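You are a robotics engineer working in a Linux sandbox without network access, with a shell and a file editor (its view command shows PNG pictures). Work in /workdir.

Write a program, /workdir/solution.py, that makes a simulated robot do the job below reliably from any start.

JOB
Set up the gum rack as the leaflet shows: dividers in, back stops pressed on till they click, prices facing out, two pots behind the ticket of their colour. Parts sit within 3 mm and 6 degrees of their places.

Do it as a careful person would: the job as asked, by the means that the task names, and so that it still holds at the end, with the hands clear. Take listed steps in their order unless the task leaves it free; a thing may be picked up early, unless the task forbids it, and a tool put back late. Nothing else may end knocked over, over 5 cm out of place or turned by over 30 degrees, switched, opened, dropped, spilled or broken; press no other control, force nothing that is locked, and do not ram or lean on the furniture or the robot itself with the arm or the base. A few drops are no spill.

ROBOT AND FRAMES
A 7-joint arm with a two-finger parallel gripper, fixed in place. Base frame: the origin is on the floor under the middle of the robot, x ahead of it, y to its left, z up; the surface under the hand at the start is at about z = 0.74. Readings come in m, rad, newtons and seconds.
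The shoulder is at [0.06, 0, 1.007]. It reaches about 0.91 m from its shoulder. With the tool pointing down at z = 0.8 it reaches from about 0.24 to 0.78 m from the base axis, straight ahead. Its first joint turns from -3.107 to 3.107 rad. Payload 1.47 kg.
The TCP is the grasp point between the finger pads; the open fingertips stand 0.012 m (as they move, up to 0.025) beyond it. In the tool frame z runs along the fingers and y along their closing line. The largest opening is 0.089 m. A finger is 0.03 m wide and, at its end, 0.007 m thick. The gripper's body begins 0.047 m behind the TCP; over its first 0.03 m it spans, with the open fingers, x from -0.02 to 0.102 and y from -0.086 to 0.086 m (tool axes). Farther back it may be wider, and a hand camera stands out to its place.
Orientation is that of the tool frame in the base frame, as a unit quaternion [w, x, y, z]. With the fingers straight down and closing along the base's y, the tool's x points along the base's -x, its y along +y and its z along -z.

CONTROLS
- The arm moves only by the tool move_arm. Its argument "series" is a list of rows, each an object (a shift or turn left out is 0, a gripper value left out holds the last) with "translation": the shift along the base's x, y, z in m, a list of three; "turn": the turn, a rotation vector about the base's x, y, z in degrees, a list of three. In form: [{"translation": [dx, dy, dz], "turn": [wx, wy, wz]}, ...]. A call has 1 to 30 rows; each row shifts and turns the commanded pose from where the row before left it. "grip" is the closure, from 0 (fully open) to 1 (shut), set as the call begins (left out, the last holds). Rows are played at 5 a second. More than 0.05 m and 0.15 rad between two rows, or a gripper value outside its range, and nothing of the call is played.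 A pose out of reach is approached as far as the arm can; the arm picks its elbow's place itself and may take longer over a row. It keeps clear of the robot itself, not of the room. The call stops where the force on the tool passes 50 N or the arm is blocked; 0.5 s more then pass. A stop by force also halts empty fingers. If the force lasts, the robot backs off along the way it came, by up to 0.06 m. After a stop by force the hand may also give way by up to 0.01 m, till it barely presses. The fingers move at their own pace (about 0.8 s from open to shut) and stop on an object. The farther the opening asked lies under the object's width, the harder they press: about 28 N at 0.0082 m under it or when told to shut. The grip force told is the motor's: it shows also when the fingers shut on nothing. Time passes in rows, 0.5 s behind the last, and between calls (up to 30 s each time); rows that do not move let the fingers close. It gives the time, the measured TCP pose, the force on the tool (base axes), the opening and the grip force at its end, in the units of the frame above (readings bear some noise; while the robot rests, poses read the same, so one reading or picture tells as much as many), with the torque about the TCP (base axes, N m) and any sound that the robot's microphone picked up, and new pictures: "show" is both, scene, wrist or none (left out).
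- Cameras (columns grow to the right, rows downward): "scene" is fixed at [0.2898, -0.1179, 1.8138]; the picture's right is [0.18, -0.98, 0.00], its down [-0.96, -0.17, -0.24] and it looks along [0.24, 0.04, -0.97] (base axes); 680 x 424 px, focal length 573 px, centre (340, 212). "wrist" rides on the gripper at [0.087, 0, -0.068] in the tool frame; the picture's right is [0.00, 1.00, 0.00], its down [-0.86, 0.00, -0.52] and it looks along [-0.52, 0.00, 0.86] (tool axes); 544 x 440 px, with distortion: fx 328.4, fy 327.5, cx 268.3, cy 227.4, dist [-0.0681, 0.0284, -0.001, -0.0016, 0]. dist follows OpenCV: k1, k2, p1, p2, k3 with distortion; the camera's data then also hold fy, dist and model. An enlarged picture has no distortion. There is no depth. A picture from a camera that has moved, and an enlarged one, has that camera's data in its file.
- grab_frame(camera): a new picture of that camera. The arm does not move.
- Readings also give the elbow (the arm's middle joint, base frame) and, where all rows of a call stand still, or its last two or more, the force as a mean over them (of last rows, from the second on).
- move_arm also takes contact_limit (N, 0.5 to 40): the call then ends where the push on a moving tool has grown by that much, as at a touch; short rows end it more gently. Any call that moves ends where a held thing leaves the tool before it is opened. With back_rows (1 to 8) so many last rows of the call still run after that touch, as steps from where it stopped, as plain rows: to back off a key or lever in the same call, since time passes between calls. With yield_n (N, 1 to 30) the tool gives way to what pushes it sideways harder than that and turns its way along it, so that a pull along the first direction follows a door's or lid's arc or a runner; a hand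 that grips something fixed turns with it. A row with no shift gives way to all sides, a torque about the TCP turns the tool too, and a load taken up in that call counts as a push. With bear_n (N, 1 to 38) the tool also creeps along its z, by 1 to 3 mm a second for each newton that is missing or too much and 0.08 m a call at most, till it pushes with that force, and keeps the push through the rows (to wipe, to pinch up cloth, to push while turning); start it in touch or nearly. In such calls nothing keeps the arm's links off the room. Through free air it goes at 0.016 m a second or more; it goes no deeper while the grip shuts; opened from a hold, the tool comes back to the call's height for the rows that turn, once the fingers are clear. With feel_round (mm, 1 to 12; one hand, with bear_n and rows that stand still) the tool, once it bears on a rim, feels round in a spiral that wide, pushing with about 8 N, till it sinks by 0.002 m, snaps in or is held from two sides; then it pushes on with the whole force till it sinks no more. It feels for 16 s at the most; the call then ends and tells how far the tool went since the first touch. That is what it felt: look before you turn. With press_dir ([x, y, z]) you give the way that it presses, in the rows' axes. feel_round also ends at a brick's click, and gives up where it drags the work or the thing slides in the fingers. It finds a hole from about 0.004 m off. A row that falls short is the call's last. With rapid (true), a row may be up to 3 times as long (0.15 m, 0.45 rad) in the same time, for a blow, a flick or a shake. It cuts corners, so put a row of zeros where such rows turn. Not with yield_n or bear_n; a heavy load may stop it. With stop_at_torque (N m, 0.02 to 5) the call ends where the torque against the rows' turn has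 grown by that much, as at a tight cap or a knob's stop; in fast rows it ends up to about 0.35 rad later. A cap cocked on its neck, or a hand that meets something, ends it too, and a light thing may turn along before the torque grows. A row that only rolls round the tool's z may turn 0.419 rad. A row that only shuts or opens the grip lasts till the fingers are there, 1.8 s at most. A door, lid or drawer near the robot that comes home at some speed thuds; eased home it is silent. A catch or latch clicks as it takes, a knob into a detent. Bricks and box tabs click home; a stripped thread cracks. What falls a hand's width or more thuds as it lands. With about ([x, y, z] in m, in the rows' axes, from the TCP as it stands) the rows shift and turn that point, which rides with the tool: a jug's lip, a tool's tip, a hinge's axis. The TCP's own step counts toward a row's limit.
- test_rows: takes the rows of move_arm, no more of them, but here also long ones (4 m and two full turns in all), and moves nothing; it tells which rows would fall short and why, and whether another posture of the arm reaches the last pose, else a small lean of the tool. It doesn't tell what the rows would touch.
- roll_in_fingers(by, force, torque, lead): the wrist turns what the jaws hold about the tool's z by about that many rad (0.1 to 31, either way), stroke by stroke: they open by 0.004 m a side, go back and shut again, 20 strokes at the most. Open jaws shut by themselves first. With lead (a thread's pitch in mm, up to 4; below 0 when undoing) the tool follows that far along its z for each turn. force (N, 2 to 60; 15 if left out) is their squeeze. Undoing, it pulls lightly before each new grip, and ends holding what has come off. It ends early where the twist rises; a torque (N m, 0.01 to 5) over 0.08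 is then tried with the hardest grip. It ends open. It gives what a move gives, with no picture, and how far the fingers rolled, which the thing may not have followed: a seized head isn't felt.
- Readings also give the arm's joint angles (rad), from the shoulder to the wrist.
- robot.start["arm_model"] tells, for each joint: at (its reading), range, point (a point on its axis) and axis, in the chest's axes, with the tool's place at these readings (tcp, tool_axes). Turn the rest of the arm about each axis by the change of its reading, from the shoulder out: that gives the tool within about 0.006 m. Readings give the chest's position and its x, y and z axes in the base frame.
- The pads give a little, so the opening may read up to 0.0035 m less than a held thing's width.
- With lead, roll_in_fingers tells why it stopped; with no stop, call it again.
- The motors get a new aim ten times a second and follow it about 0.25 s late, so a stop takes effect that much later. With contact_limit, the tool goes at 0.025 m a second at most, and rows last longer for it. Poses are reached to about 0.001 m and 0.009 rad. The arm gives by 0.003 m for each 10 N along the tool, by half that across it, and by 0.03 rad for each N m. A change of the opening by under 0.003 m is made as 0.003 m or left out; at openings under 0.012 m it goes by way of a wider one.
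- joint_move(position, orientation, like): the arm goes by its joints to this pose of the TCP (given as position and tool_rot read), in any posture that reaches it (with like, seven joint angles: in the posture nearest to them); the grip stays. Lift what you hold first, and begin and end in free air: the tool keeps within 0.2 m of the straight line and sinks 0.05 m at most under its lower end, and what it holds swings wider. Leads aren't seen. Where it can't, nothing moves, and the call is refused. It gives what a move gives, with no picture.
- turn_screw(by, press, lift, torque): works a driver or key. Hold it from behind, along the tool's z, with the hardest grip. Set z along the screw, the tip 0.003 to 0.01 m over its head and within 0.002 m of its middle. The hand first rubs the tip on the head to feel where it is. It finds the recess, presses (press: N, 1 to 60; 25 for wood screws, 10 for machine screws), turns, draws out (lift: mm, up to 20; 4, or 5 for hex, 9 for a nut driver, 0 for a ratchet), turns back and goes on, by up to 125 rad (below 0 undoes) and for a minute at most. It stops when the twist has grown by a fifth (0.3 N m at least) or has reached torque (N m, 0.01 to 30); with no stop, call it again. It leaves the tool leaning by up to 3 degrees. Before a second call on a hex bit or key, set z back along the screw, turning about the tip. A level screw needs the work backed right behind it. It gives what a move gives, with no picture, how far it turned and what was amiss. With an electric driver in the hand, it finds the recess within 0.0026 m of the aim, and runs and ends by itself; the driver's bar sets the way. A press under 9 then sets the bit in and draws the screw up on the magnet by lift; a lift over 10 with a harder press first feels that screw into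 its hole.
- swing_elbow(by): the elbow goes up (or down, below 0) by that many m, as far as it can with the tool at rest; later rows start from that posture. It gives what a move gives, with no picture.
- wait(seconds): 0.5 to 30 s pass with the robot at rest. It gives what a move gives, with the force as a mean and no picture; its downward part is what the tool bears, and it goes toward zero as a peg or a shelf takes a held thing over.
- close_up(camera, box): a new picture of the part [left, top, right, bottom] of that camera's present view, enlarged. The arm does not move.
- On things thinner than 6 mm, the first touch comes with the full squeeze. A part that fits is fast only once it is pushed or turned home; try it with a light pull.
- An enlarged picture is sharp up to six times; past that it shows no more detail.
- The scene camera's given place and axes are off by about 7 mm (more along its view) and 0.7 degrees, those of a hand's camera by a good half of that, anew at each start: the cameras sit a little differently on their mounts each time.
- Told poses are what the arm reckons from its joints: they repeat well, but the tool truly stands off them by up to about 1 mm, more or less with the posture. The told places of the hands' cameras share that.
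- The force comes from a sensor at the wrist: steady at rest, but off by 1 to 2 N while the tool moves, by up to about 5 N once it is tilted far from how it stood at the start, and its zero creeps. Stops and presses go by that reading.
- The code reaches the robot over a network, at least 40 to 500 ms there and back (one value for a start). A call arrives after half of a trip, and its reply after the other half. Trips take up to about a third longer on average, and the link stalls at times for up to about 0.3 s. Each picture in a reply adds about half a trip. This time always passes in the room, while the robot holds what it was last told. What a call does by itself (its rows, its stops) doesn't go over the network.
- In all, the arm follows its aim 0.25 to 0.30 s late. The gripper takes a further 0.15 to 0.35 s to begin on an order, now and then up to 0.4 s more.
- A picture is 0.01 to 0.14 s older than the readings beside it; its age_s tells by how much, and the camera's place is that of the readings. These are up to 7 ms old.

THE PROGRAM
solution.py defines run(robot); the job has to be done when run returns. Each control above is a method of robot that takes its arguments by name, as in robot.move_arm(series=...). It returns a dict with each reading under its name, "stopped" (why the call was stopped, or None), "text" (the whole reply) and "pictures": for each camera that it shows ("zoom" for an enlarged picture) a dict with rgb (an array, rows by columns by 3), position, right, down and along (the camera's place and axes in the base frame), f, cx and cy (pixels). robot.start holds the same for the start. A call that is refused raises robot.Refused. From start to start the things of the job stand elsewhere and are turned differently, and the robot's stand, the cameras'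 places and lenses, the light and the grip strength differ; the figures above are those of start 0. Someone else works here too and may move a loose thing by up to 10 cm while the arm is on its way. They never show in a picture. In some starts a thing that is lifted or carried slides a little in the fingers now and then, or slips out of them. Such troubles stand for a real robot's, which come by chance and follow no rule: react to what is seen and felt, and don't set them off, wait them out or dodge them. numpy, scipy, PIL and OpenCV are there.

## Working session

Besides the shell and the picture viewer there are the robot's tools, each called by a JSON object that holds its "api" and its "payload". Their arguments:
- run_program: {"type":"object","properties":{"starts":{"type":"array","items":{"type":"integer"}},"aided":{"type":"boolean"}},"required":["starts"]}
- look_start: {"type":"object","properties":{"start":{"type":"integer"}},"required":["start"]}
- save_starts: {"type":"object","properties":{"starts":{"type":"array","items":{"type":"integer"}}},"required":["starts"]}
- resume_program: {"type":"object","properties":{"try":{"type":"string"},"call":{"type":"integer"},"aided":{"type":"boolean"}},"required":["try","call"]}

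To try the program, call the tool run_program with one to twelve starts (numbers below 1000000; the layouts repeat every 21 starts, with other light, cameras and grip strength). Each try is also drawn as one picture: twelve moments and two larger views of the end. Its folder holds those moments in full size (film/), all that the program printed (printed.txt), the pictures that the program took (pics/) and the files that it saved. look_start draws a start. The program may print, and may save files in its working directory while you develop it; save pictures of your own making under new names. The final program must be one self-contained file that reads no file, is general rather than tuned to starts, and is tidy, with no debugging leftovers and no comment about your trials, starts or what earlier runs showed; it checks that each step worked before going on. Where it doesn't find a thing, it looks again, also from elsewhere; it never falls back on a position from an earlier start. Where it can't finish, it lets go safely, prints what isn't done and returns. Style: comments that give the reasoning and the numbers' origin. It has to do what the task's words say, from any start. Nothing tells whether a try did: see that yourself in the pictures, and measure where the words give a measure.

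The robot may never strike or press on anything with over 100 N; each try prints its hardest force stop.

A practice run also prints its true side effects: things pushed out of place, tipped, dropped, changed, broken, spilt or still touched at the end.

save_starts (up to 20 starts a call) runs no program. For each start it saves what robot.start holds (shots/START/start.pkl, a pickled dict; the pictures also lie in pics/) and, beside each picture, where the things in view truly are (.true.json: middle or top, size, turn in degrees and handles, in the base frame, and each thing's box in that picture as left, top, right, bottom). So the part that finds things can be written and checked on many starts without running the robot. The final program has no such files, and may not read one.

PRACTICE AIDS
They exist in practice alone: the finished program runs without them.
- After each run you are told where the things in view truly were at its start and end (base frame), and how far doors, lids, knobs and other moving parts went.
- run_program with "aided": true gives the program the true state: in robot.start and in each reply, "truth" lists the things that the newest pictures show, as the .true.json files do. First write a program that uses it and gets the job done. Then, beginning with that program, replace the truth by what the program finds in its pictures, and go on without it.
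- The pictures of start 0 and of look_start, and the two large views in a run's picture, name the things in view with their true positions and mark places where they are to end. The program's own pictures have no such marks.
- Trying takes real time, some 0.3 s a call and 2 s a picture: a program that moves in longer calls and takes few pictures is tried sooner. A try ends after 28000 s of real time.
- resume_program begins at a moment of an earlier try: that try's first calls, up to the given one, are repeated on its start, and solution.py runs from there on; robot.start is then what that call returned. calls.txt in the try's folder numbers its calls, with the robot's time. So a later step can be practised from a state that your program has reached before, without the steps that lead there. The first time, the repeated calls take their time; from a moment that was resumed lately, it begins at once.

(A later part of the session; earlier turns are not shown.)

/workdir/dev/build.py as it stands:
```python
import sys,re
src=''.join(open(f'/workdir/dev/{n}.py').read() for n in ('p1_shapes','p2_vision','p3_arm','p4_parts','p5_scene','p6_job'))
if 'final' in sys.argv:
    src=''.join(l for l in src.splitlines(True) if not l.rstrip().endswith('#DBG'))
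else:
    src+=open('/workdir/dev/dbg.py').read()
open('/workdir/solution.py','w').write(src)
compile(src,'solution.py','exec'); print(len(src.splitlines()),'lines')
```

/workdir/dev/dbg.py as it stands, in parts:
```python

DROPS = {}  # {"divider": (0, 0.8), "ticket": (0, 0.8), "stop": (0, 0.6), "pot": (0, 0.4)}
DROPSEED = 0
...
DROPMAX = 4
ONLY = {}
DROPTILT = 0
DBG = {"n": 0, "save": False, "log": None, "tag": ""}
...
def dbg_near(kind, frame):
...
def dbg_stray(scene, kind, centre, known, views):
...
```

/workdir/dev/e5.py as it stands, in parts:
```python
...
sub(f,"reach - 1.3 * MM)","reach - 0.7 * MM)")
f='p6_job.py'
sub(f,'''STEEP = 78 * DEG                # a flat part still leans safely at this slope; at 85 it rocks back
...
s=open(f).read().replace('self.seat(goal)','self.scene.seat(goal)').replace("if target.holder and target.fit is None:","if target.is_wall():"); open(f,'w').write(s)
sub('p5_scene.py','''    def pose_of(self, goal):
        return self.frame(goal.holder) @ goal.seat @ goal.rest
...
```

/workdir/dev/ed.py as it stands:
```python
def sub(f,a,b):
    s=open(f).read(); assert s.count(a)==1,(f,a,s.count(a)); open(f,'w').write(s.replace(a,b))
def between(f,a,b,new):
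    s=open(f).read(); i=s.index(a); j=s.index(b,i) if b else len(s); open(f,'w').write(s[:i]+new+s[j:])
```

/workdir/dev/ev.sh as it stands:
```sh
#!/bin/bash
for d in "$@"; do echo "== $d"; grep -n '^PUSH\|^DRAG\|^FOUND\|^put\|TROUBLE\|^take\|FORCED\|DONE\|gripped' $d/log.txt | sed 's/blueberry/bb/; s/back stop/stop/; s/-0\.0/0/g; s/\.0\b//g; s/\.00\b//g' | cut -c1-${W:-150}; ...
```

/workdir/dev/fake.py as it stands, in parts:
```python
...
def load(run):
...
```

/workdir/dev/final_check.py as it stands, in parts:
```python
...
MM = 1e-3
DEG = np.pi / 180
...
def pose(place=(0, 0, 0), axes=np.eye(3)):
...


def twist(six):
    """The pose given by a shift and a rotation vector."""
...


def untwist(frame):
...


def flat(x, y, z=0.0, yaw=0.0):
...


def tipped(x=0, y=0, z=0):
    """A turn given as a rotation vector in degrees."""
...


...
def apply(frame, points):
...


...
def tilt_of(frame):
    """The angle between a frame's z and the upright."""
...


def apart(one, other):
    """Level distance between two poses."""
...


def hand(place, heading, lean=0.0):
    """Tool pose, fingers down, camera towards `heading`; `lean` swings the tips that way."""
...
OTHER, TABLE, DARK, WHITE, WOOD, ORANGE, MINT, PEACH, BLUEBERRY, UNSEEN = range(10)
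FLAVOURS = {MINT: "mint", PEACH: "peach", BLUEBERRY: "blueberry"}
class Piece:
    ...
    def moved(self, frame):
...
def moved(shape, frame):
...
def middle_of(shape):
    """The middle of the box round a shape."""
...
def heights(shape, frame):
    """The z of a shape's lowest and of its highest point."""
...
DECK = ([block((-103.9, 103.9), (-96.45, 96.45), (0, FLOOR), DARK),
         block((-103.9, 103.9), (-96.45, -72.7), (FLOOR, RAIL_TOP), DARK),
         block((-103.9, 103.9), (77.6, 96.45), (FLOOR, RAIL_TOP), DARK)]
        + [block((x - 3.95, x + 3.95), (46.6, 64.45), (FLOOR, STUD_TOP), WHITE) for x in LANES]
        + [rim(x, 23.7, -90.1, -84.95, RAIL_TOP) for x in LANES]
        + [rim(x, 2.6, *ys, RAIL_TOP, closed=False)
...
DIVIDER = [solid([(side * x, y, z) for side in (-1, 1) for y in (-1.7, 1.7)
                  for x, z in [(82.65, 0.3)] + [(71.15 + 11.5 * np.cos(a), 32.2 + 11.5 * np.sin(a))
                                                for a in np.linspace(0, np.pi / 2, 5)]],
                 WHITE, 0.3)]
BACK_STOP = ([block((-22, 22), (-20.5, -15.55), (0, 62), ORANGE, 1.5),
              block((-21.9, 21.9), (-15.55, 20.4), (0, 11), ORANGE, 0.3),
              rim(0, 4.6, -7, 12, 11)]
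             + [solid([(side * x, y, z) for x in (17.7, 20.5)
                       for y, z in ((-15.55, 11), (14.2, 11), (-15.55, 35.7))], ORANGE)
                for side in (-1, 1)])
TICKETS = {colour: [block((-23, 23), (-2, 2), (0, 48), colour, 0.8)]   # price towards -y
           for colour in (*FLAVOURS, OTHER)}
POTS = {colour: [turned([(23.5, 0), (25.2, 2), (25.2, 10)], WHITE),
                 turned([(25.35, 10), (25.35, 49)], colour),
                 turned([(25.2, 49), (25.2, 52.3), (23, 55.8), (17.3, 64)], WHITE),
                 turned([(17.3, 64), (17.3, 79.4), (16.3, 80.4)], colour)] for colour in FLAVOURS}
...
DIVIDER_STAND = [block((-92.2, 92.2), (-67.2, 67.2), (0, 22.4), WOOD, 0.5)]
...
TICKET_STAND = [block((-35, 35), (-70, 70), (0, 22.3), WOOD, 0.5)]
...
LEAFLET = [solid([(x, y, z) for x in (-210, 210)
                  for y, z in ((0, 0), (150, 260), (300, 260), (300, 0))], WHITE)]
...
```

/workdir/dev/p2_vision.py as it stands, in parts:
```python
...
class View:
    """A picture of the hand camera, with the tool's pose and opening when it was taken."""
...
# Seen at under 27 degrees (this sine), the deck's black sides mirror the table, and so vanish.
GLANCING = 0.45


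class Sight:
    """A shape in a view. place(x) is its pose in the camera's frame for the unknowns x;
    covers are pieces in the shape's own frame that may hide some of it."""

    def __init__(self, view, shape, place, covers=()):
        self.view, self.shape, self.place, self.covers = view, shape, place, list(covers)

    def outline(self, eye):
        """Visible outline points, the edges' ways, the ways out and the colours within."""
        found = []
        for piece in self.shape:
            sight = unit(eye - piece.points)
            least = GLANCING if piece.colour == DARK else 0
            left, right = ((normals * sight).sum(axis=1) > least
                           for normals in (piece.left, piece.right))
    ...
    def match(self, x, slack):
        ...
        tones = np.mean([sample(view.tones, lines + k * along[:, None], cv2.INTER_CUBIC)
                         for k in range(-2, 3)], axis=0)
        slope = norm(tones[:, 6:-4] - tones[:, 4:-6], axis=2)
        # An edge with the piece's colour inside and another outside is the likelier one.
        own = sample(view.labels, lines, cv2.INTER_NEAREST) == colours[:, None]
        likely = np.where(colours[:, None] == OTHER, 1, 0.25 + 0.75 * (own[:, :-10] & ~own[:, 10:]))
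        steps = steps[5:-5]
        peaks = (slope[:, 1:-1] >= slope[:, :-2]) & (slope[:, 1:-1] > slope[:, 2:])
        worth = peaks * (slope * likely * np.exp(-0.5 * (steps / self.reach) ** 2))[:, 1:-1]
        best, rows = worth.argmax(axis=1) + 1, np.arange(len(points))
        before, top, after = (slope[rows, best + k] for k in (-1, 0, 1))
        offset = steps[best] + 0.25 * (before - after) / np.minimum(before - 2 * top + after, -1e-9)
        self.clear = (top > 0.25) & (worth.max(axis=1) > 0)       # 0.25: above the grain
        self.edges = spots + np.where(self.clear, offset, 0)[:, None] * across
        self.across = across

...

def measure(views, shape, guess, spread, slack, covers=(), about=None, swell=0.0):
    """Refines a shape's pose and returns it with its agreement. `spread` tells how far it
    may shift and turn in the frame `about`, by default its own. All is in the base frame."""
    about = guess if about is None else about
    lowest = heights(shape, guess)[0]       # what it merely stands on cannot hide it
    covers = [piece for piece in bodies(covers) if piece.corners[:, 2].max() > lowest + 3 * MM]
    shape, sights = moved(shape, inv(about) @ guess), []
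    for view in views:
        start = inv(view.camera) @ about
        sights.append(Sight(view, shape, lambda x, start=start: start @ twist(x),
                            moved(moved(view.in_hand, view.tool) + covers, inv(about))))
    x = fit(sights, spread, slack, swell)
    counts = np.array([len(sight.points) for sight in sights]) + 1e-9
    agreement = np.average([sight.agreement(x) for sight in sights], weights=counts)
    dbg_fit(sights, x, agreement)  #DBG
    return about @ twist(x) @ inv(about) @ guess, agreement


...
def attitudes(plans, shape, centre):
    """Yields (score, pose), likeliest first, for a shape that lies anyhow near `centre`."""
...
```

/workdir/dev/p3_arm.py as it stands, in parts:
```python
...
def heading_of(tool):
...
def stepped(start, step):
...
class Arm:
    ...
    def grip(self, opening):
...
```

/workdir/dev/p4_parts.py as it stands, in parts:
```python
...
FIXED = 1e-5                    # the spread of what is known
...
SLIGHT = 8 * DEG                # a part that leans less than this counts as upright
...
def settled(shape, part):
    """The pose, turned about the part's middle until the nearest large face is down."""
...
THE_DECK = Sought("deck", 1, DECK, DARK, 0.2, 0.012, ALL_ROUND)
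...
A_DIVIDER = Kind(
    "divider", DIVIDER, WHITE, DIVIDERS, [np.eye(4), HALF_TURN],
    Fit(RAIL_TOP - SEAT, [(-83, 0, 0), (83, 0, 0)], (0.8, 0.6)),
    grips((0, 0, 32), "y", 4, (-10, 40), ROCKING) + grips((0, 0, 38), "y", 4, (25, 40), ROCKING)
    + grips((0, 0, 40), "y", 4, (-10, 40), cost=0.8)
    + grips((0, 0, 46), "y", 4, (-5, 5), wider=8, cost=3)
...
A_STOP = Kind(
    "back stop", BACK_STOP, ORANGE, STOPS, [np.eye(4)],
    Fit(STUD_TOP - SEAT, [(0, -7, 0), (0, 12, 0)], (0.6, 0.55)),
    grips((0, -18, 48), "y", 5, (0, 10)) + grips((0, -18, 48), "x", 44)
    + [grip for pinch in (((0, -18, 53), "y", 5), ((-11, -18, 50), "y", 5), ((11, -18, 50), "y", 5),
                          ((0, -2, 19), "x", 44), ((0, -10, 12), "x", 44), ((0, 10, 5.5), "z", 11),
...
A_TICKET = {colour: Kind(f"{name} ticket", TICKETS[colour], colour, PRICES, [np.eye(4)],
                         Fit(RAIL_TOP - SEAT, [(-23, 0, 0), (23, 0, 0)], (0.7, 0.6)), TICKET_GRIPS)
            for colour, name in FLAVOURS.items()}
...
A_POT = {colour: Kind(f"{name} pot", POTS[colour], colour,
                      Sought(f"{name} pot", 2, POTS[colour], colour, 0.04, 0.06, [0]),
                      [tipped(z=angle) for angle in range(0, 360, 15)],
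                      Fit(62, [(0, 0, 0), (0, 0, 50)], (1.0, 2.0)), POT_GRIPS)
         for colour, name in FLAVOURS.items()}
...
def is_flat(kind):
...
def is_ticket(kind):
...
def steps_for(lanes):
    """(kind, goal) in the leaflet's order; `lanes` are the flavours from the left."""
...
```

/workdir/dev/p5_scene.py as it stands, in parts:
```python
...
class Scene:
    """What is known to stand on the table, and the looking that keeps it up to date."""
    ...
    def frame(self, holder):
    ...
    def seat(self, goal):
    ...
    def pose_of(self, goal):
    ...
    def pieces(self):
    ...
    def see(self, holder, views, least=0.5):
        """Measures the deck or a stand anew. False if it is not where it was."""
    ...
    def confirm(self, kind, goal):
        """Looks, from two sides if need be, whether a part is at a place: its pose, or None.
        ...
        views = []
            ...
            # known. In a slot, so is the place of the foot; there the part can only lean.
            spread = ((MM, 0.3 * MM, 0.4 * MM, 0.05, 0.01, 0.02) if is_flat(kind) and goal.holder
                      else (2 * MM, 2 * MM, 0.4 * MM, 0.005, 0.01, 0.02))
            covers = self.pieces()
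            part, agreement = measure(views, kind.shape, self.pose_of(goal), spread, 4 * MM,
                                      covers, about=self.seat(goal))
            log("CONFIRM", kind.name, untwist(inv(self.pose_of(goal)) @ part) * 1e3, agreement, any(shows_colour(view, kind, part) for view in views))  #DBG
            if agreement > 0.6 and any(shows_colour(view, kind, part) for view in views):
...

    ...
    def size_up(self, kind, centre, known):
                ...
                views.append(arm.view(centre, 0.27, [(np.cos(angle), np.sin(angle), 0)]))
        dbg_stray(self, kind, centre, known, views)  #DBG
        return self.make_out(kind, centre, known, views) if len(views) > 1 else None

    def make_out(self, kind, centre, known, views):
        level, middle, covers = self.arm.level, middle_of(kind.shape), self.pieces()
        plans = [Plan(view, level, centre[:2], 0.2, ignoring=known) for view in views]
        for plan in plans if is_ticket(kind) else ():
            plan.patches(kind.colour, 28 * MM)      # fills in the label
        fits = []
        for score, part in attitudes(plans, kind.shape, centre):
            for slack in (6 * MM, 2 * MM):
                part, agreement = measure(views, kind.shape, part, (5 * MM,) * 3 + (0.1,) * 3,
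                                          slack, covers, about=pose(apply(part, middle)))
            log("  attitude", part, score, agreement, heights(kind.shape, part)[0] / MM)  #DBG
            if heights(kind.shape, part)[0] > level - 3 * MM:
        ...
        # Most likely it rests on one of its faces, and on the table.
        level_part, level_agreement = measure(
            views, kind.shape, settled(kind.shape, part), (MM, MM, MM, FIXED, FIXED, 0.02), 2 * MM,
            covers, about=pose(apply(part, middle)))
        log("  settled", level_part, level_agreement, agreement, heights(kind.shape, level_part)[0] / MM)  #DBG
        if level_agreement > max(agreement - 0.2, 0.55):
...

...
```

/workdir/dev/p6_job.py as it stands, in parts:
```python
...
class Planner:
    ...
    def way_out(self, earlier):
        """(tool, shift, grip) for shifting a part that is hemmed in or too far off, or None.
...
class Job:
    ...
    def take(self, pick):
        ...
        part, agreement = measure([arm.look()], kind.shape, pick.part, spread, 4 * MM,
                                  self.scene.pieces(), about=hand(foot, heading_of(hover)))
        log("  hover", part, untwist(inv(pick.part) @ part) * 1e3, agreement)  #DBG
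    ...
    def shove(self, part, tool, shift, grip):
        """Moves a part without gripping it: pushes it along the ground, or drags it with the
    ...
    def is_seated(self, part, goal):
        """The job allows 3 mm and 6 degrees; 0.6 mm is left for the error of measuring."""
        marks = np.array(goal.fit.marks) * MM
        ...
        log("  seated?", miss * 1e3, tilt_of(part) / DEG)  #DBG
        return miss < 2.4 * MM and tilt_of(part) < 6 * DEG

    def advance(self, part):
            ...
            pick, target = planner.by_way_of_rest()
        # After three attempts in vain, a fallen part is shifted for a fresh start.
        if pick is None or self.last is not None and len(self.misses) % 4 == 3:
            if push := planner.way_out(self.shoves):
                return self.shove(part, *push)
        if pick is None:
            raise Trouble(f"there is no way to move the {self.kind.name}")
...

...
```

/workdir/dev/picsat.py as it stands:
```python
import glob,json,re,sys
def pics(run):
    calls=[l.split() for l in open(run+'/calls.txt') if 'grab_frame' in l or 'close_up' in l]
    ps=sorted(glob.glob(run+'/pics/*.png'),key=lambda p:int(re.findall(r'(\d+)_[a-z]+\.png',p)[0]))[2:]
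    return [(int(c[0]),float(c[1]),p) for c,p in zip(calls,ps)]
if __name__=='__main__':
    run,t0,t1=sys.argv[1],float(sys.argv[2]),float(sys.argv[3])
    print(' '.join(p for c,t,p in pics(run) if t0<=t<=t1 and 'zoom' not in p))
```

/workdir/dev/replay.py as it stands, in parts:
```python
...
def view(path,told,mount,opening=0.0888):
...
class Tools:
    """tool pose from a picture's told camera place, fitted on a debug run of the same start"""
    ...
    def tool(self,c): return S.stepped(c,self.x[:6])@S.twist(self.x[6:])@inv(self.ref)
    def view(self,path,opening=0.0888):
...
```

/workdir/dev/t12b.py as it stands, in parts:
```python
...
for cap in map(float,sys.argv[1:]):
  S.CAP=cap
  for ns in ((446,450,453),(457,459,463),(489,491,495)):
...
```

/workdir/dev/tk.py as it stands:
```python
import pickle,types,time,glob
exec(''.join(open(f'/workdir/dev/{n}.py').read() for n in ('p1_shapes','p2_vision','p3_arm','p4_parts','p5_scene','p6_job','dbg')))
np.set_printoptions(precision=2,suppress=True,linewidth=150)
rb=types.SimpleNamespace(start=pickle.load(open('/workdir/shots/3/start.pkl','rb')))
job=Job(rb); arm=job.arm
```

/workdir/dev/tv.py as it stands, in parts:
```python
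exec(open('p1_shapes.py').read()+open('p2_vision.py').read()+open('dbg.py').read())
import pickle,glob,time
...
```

```bash
cd /workdir/dev; export OMP_NUM_THREADS=1 OPENBLAS_NUM_THREADS=1; python3 - <<'E'
from ed import *
f='p2_vision.py'
sub(f,"GLANCING = 0.45\n","""GLANCING = 0.45
# Slopes of tone in two pixels: what stands out from the grain, and what is plainly an edge.
GRAIN, PLAIN = 0.25, 0.6
""")
sub(f,'''    covers are pieces in the shape's own frame that may hide some of it."""

    def __init__(self, view, shape, place, covers=()):
        self.view, self.shape, self.place, self.covers = view, shape, place, list(covers)
''','''    covers are pieces in the shape's own frame that may hide some of it. On a `printed` face
    the label is far sharper than the outline, so there all plain edges count alike."""

    def __init__(self, view, shape, place, covers=(), printed=False):
        self.view, self.shape, self.place, self.covers = view, shape, place, list(covers)
        self.sharpest = PLAIN if printed else np.inf
''')
sub(f,"        worth = peaks * (slope * likely * np.exp(-0.5 * (steps / self.reach) ** 2))[:, 1:-1]",
"        likely *= np.exp(-0.5 * (steps / self.reach) ** 2)\n        worth = peaks * (np.minimum(slope, self.sharpest) * likely)[:, 1:-1]")
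sub(f,"(top > 0.25) & (worth.max(axis=1) > 0)       # 0.25: above the grain","(top > GRAIN) & (worth.max(axis=1) > 0)")
sub(f,"def measure(views, shape, guess, spread, slack, covers=(), about=None, swell=0.0):","def measure(views, shape, guess, spread, slack, covers=(), about=None, swell=0.0, printed=False):")
sub(f,"""                            moved(moved(view.in_hand, view.tool) + covers, inv(about))))""","""                            moved(moved(view.in_hand, view.tool) + covers, inv(about)), printed))""")
f='p5_scene.py'
sub(f,"""            spread = ((MM, 0.3 * MM, 0.4 * MM, 0.05, 0.01, 0.02) if is_flat(kind) and goal.holder
                      else (2 * MM, 2 * MM, 0.4 * MM, 0.005, 0.01, 0.02))
            covers = self.pieces()
            part, agreement = measure(views, kind.shape, self.pose_of(goal), spread, 4 * MM,
                                      covers, about=self.seat(goal))
""","""            spread, leans = (2 * MM, 2 * MM, 0.4 * MM, 0.005, 0.01, 0.02), [0]
            if is_flat(kind) and goal.holder:
                spread, leans = (MM, 0.3 * MM, 0.4 * MM, 0.05, 0.01, 0.02), [0, -3, 3]
            covers = self.pieces()
            fits = [measure(views, kind.shape, self.pose_of(goal) @ tipped(x=lean), spread, 4 * MM,
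                            covers, self.seat(goal), printed=is_ticket(kind)) for lean in leans]
            part, agreement = max(fits, key=lambda item: item[1])
""")
sub(f,"""        dbg_stray(self, kind, centre, known, views)  #DBG
        return self.make_out(kind, centre, known, views) if len(views) > 1 else None
""","""        dbg_stray(self, kind, centre, known, views)  #DBG
        if len(views) < 2:
            return None
        if apart(pose(centre), self.frame(THE_DECK)) < 0.12:    # it may have shifted the deck
            self.see(THE_DECK, views)
        return self.make_out(kind, centre, known, views)
""")
sub(f,"""        fits = []
        for score, part in attitudes(plans, kind.shape, centre):
            for slack in (6 * MM, 2 * MM):
                part, agreement = measure(views, kind.shape, part, (5 * MM,) * 3 + (0.1,) * 3,
                                          slack, covers, about=pose(apply(part, middle)))
""","""
        def fitted(guess, spread, slack):
            return measure(views, kind.shape, guess, spread, slack, covers,
                           pose(apply(guess, middle)), printed=is_ticket(kind))

        fits = []
        for score, part in attitudes(plans, kind.shape, centre):
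            for slack in (6 * MM, 2 * MM):
                part, agreement = fitted(part, (5 * MM,) * 3 + (0.1,) * 3, slack)
""")
sub(f,"""        level_part, level_agreement = measure(
            views, kind.shape, settled(kind.shape, part), (MM, MM, MM, FIXED, FIXED, 0.02), 2 * MM,
            covers, about=pose(apply(part, middle)))
""","""        level_part, level_agreement = fitted(settled(kind.shape, part),
                                             (MM, MM, MM, FIXED, FIXED, 0.02), 2 * MM)
""")
f='p6_job.py'
sub(f,"""                                  self.scene.pieces(), about=hand(foot, heading_of(hover)))""","""                                  self.scene.pieces(), hand(foot, heading_of(hover)),
                                  printed=is_ticket(kind) and grip.by_tips)""")
sub(f,'''        """The job allows 3 mm and 6 degrees; 0.6 mm is left for the error of measuring."""''','''        """The job allows 3 mm, of which 0.6 are left for the error of measuring, and 6 degrees,
        which a part with its marks in place cannot exceed: the slots let it lean by 5."""''')
sub(f,"miss < 2.4 * MM and tilt_of(part) < 6 * DEG","miss < 2.4 * MM and tilt_of(part) < SLIGHT")
sub(f,"""        # After three attempts in vain, a fallen part is shifted for a fresh start.
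        if pick is None or self.last is not None and len(self.misses) % 4 == 3:
            if push := planner.way_out(self.shoves):
                return self.shove(part, *push)
""","""        # After three attempts in vain, a fallen part is shifted for a fresh start. One that
        # stands about in its place is not, since it would take the deck along.
        middle = middle_of(self.kind.shape)
        astray = norm(apply(part, middle) - apply(self.scene.pose_of(self.goal), middle)) > 6 * MM
        if astray and (pick is None or self.last is not None and len(self.misses) % 4 == 3):
            if push := planner.way_out(self.shoves):
                return self.shove(part, *push)
""")
E
grep -n "likely" p2_vision.py; python3 build.py
cat > tstr2.py <<'E'
exec(open('/workdir/dev/tk.py').read())
import sys
KINDS={k.name:k for k in [A_DIVIDER,A_STOP,*A_TICKET.values(),*A_POT.values()]}
shapes = [DECK, DIVIDER, BACK_STOP, DIVIDER_STAND, TICKET_STAND, *TICKETS.values(), *POTS.values()]
out=[]; log=lambda *a:out.append(a)
PLAIN=float(sys.argv[1]); res={}
fs=[f for f,n,ok in pickle.load(open('/tmp/strays.pkl','rb')) if 'ticket' in n][::-1][::2]
for f in fs:
    d=pickle.load(open(f,'rb')); kind=KINDS[d['name']]
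    views=[View(dict(p,rgb=cv2.imdecode(p['rgb'],1)),t,d['w'],d['mount'],g) for p,t,g in zip(d['pics'],d['tools'],d['gain'])]
    sc=job.scene; arm.level=d['level']; arm.leaflet=d['leaflet']; sc.things=lambda:[(shapes[i],p) for i,p in d['things']]
    known=[p for p in sc.pieces() if p.colour in {kind.colour, OTHER, *FLAVOURS}]+moved(LEAFLET,arm.leaflet)
    DBG['truth']=d['truth']; out.clear()
    part=sc.make_out(kind,d['centre'],known,views)
    st=[a for a in out if a[0]=='  settled']
    res[f]=None if part is None else (part,dbg_near(kind,part),st[0][2:4],heights(kind.shape,part)[0]-arm.level)
    pickle.dump(res,open(f'/tmp/str_{sys.argv[1]}.pkl','wb'))
E
nohup python3 tstr2.py 99 > /tmp/a.txt 2>&1 &
nohup python3 tstr2.py 0.6 > /tmp/b.txt 2>&1 &
sleep 560; cat /tmp/a.txt /tmp/b.txt; python3 -c "
import pickle
print([len(pickle.load(open(f'/tmp/str_{c}.pkl','rb'))) for c in ('99','0.6')])"
```

```text
158:        likely = np.where(colours[:, None] == OTHER, 1, 0.25 + 0.75 * (own[:, :-10] & ~own[:, 10:]))
161:        likely *= np.exp(-0.5 * (steps / self.reach) ** 2)
162:        worth = peaks * (np.minimum(slope, self.sharpest) * likely)[:, 1:-1]
2428 lines
[91, 91]
```

```bash
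cd /workdir/dev; pgrep -f tstr2.py; cat /tmp/a.txt /tmp/b.txt; cat > tcmp.py <<'E'
import pickle,numpy as np
np.set_printoptions(precision=1,suppress=True,linewidth=170)
A,B=[pickle.load(open(f'/tmp/str_{c}.pkl','rb')) for c in ('99','0.6')]
for n,R in (('old',A),('new',B)):
    ok=[r for r in R.values() if r]
    e=np.array([np.linalg.norm(r[1][0]) for r in ok if r[1]])
    print(n,len(R),'none',len(R)-len(ok),'err pct',np.percentile(e,(50,90,97,100)),'agree',np.percentile([max(r[2]) for r in ok],(2,10,50))*100)
for f in A:
    a,b=A[f],B.get(f)
    if (a is None)!=(b is None) or a is None: print(f[-26:],'NONE',a is None,b is None, (a or b) and (a or b)[1][0]); continue
    dR=np.degrees(np.arccos(np.clip((np.trace(a[0][:3,:3].T@b[0][:3,:3])-1)/2,-1,1)))
    if dR>3 or np.linalg.norm(a[1][0]-b[1][0])>1.2 or np.linalg.norm(b[1][0])>3.5:
        t=lambda p:np.degrees(np.arccos(p[2,2]))
        print(f[-26:],'dR %.0f'%dR,'old',a[1][0],'%.0f'%t(a[0]),np.array(a[2])*100,'new',b[1][0],'%.0f'%t(b[0]),np.array(b[2])*100,'true tilt',a[1][3],'ny %.2f %.2f'%(a[0][2,1],b[0][2,1]))
E
python3 tcmp.py
```

```text
old 91 none 1 err pct [1.  2.  2.5 3.8] agree [81.9 86.1 92.2]
new 91 none 0 err pct [0.9 2.  2.4 2.7] agree [82.2 87.5 93.8]
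s/021_start92/stray018.pkl dR 0 old [ 1.2 -0.6 -0.3] 90 [78.2 81.9] new [-0.3 -0.6 -0.3] 90 [78.9 84. ] true tilt 90 ny -1.00 -1.00
s/021_start89/stray026.pkl dR 180 old [ 0.3  1.6 -0. ] 0 [79.7 99.3] new [-0.4 -0.4 -0. ] 0 [84.6 99.6] true tilt 5 ny 0.00 -0.00
s/021_start89/stray024.pkl NONE True False [0.1 0.  0.3]
s/021_start89/stray020.pkl dR 10 old [ 2.2 -3.1  0.6] 97 [57.3 83.4] new [-0.3 -0.  -0.3] 90 [88.2 91.1] true tilt 90 ny -0.98 -1.00
s/020_start91/stray026.pkl dR 4 old [-0.1 -0.4  0.9] 56 [50.9 93.1] new [-0.2  0.8  0.7] 60 [52.5 85.8] true tilt 121 ny 0.83 0.86
s/020_start91/stray012.pkl dR 4 old [-0.7 -1.2  0.3] 55 [39.5 92.8] new [-0.8  0.   0.4] 58 [45.7 85. ] true tilt 121 ny 0.82 0.85
s/020_start90/stray016.pkl dR 180 old [-0.3 -0.3  0.3] 90 [90.9 90.6] new [ 0.3 -0.3 -0.4] 90 [93.8 92.5] true tilt 90 ny 1.00 1.00
s/020_start89/stray019.pkl dR 180 old [ 0.2  1.3 -0.1] 123 [47.5 95.8] new [-0.3  1.3  0.1] 57 [46.7 96.5] true tilt 58 ny 0.84 0.84
s/020_start89/stray013.pkl dR 180 old [-0.4 -0.1  0. ] 90 [85.6 92.2] new [ 0.5 -0.1 -0.1] 90 [94.3 93.7] true tilt 90 ny 1.00 1.00
s/020_start89/stray007.pkl dR 180 old [ 0.7 -0.1  0.2] 90 [80.8 84.7] new [-0.7 -0.1 -0.2] 90 [92.8 93.4] true tilt 90 ny 1.00 1.00
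s/020_start88/stray016.pkl dR 180 old [ 0.8 -0.  -0.3] 170 [37.6 92.5] new [-0.8 -0.   0.3] 10 [36.9 93.5] true tilt 10 ny 0.18 0.18
s/015_start65/stray009.pkl dR 90 old [ 0.8 -0.8 -1.4] 90 [74.5 87.2] new [0.2 0.5 0.8] 90 [89.  92.5] true tilt 90 ny 1.00 1.00
s/015_start65/stray007.pkl dR 5 old [-0.3  0.1  0.2] 84 [50.8 88.7] new [-0.1 -0.6  0.2] 84 [49.8 84.6] true tilt 84 ny -0.82 -0.87
```

```bash
cd /workdir/dev; export OMP_NUM_THREADS=1 OPENBLAS_NUM_THREADS=1; python3 - <<'E'
import pickle
A,B=[pickle.load(open(f'/tmp/str_{c}.pkl','rb')) for c in ('99','0.6')]
f='/workdir/runs/021_start89/stray026.pkl'; print(A[f][1],B[f][1])
E
python3 tstray.py -v ../runs/021_start89/stray026.pkl | tail -4 | cut -c1-200
sed -i 's/S.CAP=cap/S.PLAIN=cap/' t12b.py; python3 t12b.py 0.6
cat > t13c.py <<'E'
from replay import *
np.set_printoptions(precision=1,suppress=True,linewidth=170)
T=Tools('/workdir/runs/026_start13'); d=T.last
deck=[p for i,p in d['things'] if i==0][0]
steps=S.steps_for([S.MINT,S.PEACH,S.BLUEBERRY])
kind,goal=steps[7]; MM=1e-3
out=[]; S.log=lambda *a: out.append(a)
rng=np.random.default_rng(0); m0=T.mount
P='/workdir/runs/025_start13/pics/'
class A:
    level=deck[2,3]
    def view(self,*a):
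        v=T.view(P+f'{self.ns.pop(0)}_wrist.png'); v.tool=S.stepped(v.tool,rng.normal(size=6)*([.15e-3]*3+[.8e-3]*3)); v.camera=v.tool@T.mount; return v
for k in range(24):
    T.mount=m0@S.twist(rng.normal(size=6)*([.2e-3]*3+[.8e-3]*3))
    a=A(); a.ns=[585,588]; sc=S.Scene(a); sc.spots[S.THE_DECK]=[deck]
    sc.inside[S.THE_DECK]=[(k.shape,g.seat@S.flat(*rng.normal(size=2)*0.4e-3)) for k,g in steps if g is not goal]
    p=sc.confirm(kind,goal); u=S.untwist(inv(sc.pose_of(goal))@p)
    print(round(u[3]/S.DEG,1),round(out[-2][3],2),(out[-1][1][:2]*100).round(),end=' | ')
E
python3 t13c.py
```

```text
(array([ 0.30148901,  1.61522402, -0.03681623]), 4.0, np.float64(-176.4), 5) (array([-0.37481995, -0.40402683, -0.03681628]), 4.0, np.float64(3.7), 5)
  attitude <490.4 245.9 739.1|0.4 -7.3 -176.0> 0.43 1.00 738.95
  settled <490.3 248.4 734.4|0.0 -0.0 -176.3> 0.85 1.00 734.36
  ways [0.56 0.67 0.49 0.49 0.73 0.49 0.55 0.56]
uns/021_start89/stray026.pkl blueberry ticket tilt 0.0 low 0.0 (array([-0.4, -0.4, -0. ]), (4.0, np.float64(3.7), 5)) 6s
tools rms 0.28770211739062007
0.6 50 best 0.92 [93.  92.2] (array([501.9, 170.4, 741.6]), np.float64(74.5))
0.6 50 best 0.95 [93.8 95.4] (array([501.8, 170.4, 741.6]), np.float64(74.6))
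0.6 50 best 0.9 [92.2 90.1] (array([502. , 170.3, 741.6]), np.float64(74.6))
tools rms 0.26331540932251796
2.3 0.91 [99. 81.] | 1.3 0.93 [93. 79.] | 2.9 0.91 [101.  81.] | 2.6 0.95 [101.  82.] | 3.2 0.98 [100.  83.] | 2.1 0.96 [98. 81.] | 1.7 0.91 [96. 80.] | 3.2 0.93 [101.  82.] | 3.1 0.74 [98. 80.] | 3.5 0.97 [99. 83.] | 2.2 0.66 [98. 80.] | 2.4 0.95 [100.  81.] | 3.5 0.97 [100.  83.] | 2.8 0.83 [100.  82.] | 3.6 0.97 [99. 83.] | 2.2 0.95 [99. 81.] | 3.4 0.83 [97. 79.] | 3.0 0.96 [101.  82.] | 3.0 0.95 [100.  83.] | 2.8 0.95 [101.  82.] | 2.7 0.85 [96. 78.] | 3.3 0.96 [101.  83.] | 1.8 0.7 [95. 79.] | 2.8 0.98 [101.  81.] | 
```

View /workdir/runs/021_start89/stray026.jpg

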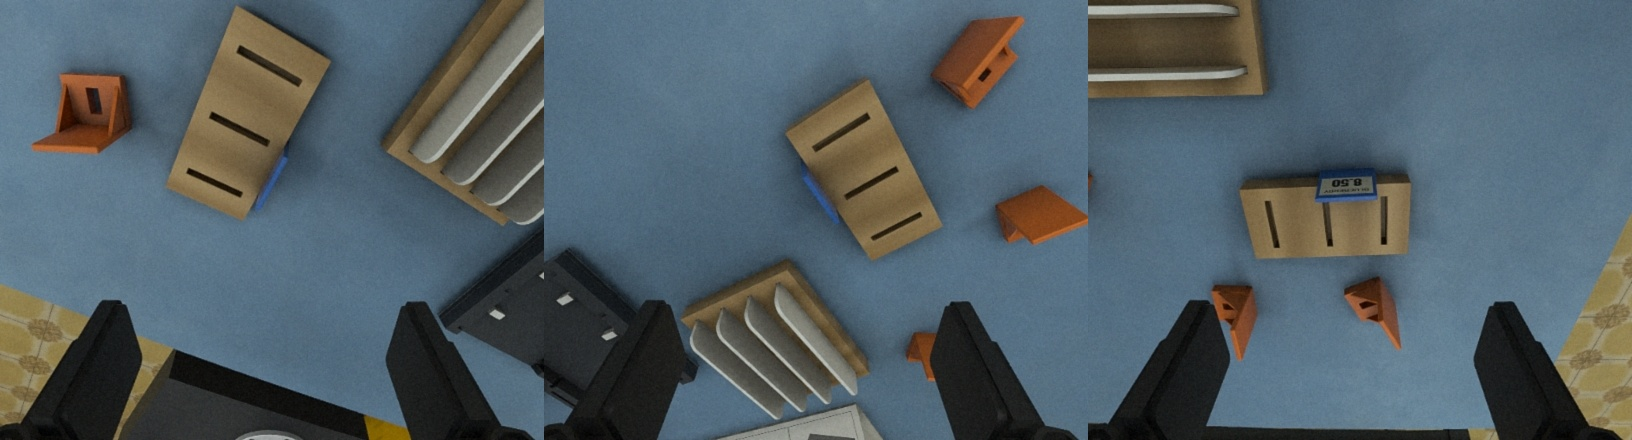

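```bash
cd /workdir; f=$(python3 dev/picsat.py runs/025_start14 640 790); echo $f | sed 's#runs/025_start14/pics/##g'; python3 dev/mont.py 5 /tmp/m.png 0.55 0.9 $f
```

```text
419_wrist.png 421_wrist.png 425_wrist.png 438_wrist.png 440_wrist.png 442_wrist.png 444_wrist.png 447_wrist.png 450_wrist.png 453_wrist.png 458_wrist.png 465_wrist.png 468_wrist.png 480_wrist.png 482_wrist.png 485_wrist.png 489_wrist.png
```

View /tmp/m.png

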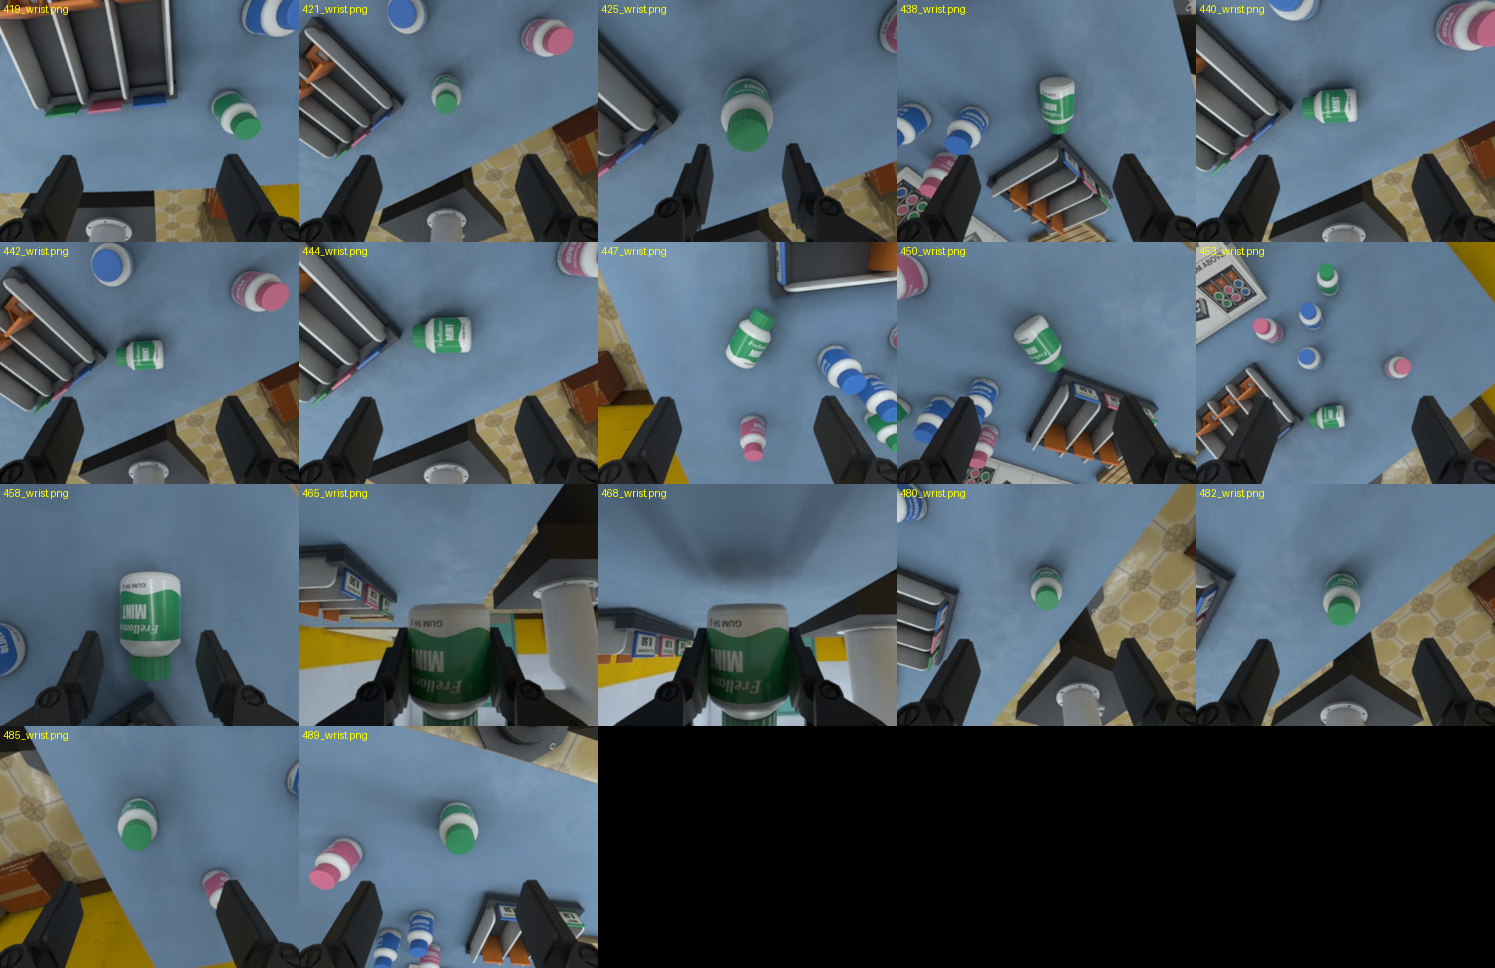

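```bash
cd /workdir/dev; sed -i 's/^DROPS = {}/DROPS = {"ticket": (0, 0.8)}/; s/^ONLY = {}/ONLY = {"ticket": 3}/' dbg.py; head -8 dbg.py | cut -c1-60; python3 build.py
```

```text
DROPS = {"ticket": (0, 0.8)}  # {"divider": (0, 0.8), "ticke
DROPSEED = 0
FAKE = False
DROPMAX = 4
ONLY = {"ticket": 3}
DROPTILT = 0
2428 lines
```

{"api": "run_program", "payload": {"starts": [138,139,140], "aided": true}}

```text
start 138: the program ran to its end; ended at 1318 s after 626 calls; force stops 0; side effects: none; picture: runs/027_start138/film.png
truly, at the start (base frame, m): lane deck middle [0.655, -0.016, 0.752], turned 101.0 degrees; lane divider middle [0.672, 0.241, 0.772], turned -90.0 degrees; lane divider middle [0.673, 0.207, 0.772], turned -90.0 degrees; lane divider middle [0.673, 0.173, 0.772], turned -90.0 degrees; lane divider middle [0.673, 0.139, 0.772], turned -90.0 degrees; mint price ticket middle [0.502, 0.339, 0.774], turned -104.0 degrees; mint gum pot middle [0.526, -0.454, 0.78], turned 6.0 degrees; mint gum pot middle [0.478, -0.14, 0.78], turned -107.0 degrees; peach price ticket middle [0.549, 0.327, 0.774], turned -104.0 degrees; peach gum pot middle [0.626, -0.221, 0.78], turned 35.0 degrees; peach gum pot middle [0.428, -0.288, 0.78], turned -39.0 degrees; blueberry price ticket middle [0.456, 0.35, 0.774], turned -104.0 degrees; blueberry gum pot middle [0.668, -0.329, 0.78], turned 15.0 degrees; blueberry gum pot middle [0.508, -0.324, 0.78], turned -6.0 degrees; back stop middle [0.484, 0.443, 0.771], turned -65.0 degrees; back stop middle [0.771, 0.382, 0.771], turned -69.0 degrees
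truly, at the end (base frame, m): lane deck middle [0.655, -0.016, 0.752], turned 101.0 degrees; lane divider middle [0.672, 0.241, 0.772], turned -90.0 degrees; lane divider middle [0.673, 0.207, 0.772], turned -90.0 degrees; lane divider middle [0.673, 0.173, 0.772], turned -90.0 degrees; lane divider middle [0.673, 0.139, 0.772], turned -90.0 degrees; mint price ticket middle [0.753, -0.061, 0.775], turned 101.0 degrees; mint gum pot middle [0.526, -0.454, 0.78], turned 6.0 degrees; mint gum pot middle [0.478, -0.14, 0.78], turned -107.0 degrees; peach price ticket middle [0.742, 0.001, 0.775], turned 101.0 degrees; peach gum pot middle [0.626, -0.221, 0.78], turned 35.0 degrees; peach gum pot middle [0.428, -0.288, 0.78], turned -39.0 degrees; blueberry price ticket middle [0.73, 0.061, 0.775], turned 101.0 degrees; blueberry gum pot middle [0.668, -0.329, 0.78], turned 15.0 degrees; blueberry gum pot middle [0.508, -0.324, 0.78], turned -6.0 degrees; back stop middle [0.484, 0.443, 0.771], turned -65.0 degrees; back stop middle [0.771, 0.382, 0.771], turned -69.0 degrees
slip mint ticket [0.634 0.13  0.843] 
slip peach ticket [0.707 0.059 0.844] thud
slip peach ticket [0.551 0.145 0.846] thudthud
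slip blueberry ticket [0.49  0.316 0.843] thud
The rack is set up.

start 139: the program ran to its end; ended at 852 s after 417 calls; force stops 0; side effects: none; picture: runs/027_start139/film.png
truly, at the start (base frame, m): lane deck middle [0.473, -0.06, 0.752], turned 12.0 degrees; lane divider middle [0.648, 0.216, 0.772], turned -93.0 degrees; lane divider middle [0.646, 0.182, 0.772], turned -93.0 degrees; lane divider middle [0.644, 0.148, 0.772], turned -93.0 degrees; lane divider middle [0.642, 0.114, 0.772], turned -93.0 degrees; mint price ticket middle [0.583, 0.301, 0.774], turned -95.0 degrees; mint gum pot middle [0.664, -0.503, 0.78], turned -37.0 degrees; mint gum pot middle [0.424, -0.249, 0.78], turned 3.0 degrees; peach price ticket middle [0.631, 0.296, 0.774], turned -95.0 degrees; peach gum pot middle [0.528, -0.232, 0.78], turned 38.0 degrees; peach gum pot middle [0.418, -0.447, 0.78], turned -25.0 degrees; blueberry price ticket middle [0.535, 0.305, 0.774], turned -95.0 degrees; blueberry gum pot middle [0.61, -0.386, 0.78], turned 60.0 degrees; blueberry gum pot middle [0.614, -0.289, 0.78], turned 33.0 degrees; back stop middle [0.4, 0.304, 0.771], turned -109.0 degrees; back stop middle [0.741, 0.36, 0.771], turned -123.0 degrees
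truly, at the end (base frame, m): lane deck middle [0.473, -0.06, 0.752], turned 12.0 degrees; lane divider middle [0.648, 0.216, 0.772], turned -93.0 degrees; lane divider middle [0.646, 0.184, 0.772], turned -93.0 degrees; lane divider middle [0.644, 0.147, 0.772], turned -93.0 degrees; lane divider middle [0.642, 0.114, 0.772], turned -93.0 degrees; mint price ticket middle [0.43, -0.158, 0.775], turned 12.0 degrees; mint gum pot middle [0.664, -0.503, 0.78], turned -37.0 degrees; mint gum pot middle [0.424, -0.249, 0.78], turned 3.0 degrees; peach price ticket middle [0.491, -0.145, 0.775], turned 12.0 degrees; peach gum pot middle [0.528, -0.232, 0.78], turned 38.0 degrees; peach gum pot middle [0.418, -0.447, 0.78], turned -25.0 degrees; blueberry price ticket middle [0.552, -0.133, 0.775], turned 12.0 degrees; blueberry gum pot middle [0.61, -0.386, 0.78], turned 60.0 degrees; blueberry gum pot middle [0.614, -0.289, 0.78], turned 33.0 degrees; back stop middle [0.4, 0.304, 0.771], turned -109.0 degrees; back stop middle [0.741, 0.36, 0.771], turned -123.0 degrees
slip mint ticket [0.565 0.244 0.844] 
slip peach ticket [0.577 0.128 0.844] 
slip blueberry ticket [0.534 0.247 0.844] thud
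The rack is set up.

start 140: the program ran to its end; ended at 1085 s after 481 calls; force stops 0; side effects: none; picture: runs/027_start140/film.png
truly, at the start (base frame, m): lane deck middle [0.547, -0.059, 0.752], turned -86.0 degrees; lane divider middle [0.63, 0.212, 0.772], turned -85.0 degrees; lane divider middle [0.633, 0.178, 0.772], turned -85.0 degrees; lane divider middle [0.636, 0.144, 0.772], turned -85.0 degrees; lane divider middle [0.638, 0.111, 0.772], turned -85.0 degrees; mint price ticket middle [0.605, 0.298, 0.774], turned -82.0 degrees; mint gum pot middle [0.693, -0.43, 0.78], turned -116.0 degrees; mint gum pot middle [0.431, -0.255, 0.78], turned -48.0 degrees; peach price ticket middle [0.653, 0.304, 0.774], turned -82.0 degrees; peach gum pot middle [0.68, -0.24, 0.78], turned -9.0 degrees; peach gum pot middle [0.42, -0.434, 0.78], turned -127.0 degrees; blueberry price ticket middle [0.558, 0.291, 0.774], turned -82.0 degrees; blueberry gum pot middle [0.645, -0.343, 0.78], turned 76.0 degrees; blueberry gum pot middle [0.564, -0.279, 0.78], turned 14.0 degrees; back stop middle [0.39, 0.258, 0.771], turned -87.0 degrees; back stop middle [0.744, 0.301, 0.771], turned -114.0 degrees
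truly, at the end (base frame, m): lane deck middle [0.548, -0.059, 0.752], turned -86.0 degrees; lane divider middle [0.63, 0.212, 0.772], turned -85.0 degrees; lane divider middle [0.633, 0.178, 0.772], turned -85.0 degrees; lane divider middle [0.636, 0.144, 0.772], turned -85.0 degrees; lane divider middle [0.639, 0.111, 0.772], turned -85.0 degrees; mint price ticket middle [0.456, -0.004, 0.775], turned -86.0 degrees; mint gum pot middle [0.693, -0.43, 0.78], turned -116.0 degrees; mint gum pot middle [0.431, -0.255, 0.78], turned -48.0 degrees; peach price ticket middle [0.461, -0.065, 0.775], turned -86.0 degrees; peach gum pot middle [0.42, -0.434, 0.78], turned -127.0 degrees; blueberry price ticket middle [0.465, -0.127, 0.775], turned -86.0 degrees; blueberry gum pot middle [0.645, -0.343, 0.78], turned 76.0 degrees; blueberry gum pot middle [0.564, -0.279, 0.78], turned 14.0 degrees; back stop middle [0.39, 0.258, 0.771], turned -87.0 degrees; back stop middle [0.744, 0.301, 0.771], turned -114.0 degrees; back stop middle [0.488, 0.347, 0.771], turned -86.0 degrees
slip mint ticket [0.583 0.254 0.843] 
slip peach ticket [0.532 0.072 0.843] 
slip blueberry ticket [0.542 0.237 0.843] 
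The rack is set up.
```

```bash
cd /workdir/dev; W=110 bash ev.sh ../runs/027_start13[89] ../runs/027_start140 | grep -c "TROUBLE [^S]"; grep -h "^TROUBLE [^S]" ../runs/027_start*/log.txt | sort | uniq -c; sed -i 's/^DROPS = {"ticket": (0, 0.8)}/DROPS = {}/; s/^ONLY = {"ticket": 3}/ONLY = {}/' dbg.py; python3 build.py final; cd ..; python3 -m py_compile solution.py; awk 'length>100' solution.py | wc -l; grep -cE "log\(|dbg_|FAKE|DROPS|#DBG|truth" solution.py; mkdir -p dev/old/v028; cp dev/p*.py solution.py dev/old/v028/; md5sum solution.py; diff dev/old/v025/solution.py solution.py | grep -c '^[<>]'
```

```text
2
      1 TROUBLE the hand does not get to the blueberry ticket
      1 TROUBLE the hand met something on its way down
2249 lines
0
0
4333909e770a737b43b24f4269a46b48  solution.py
61
```

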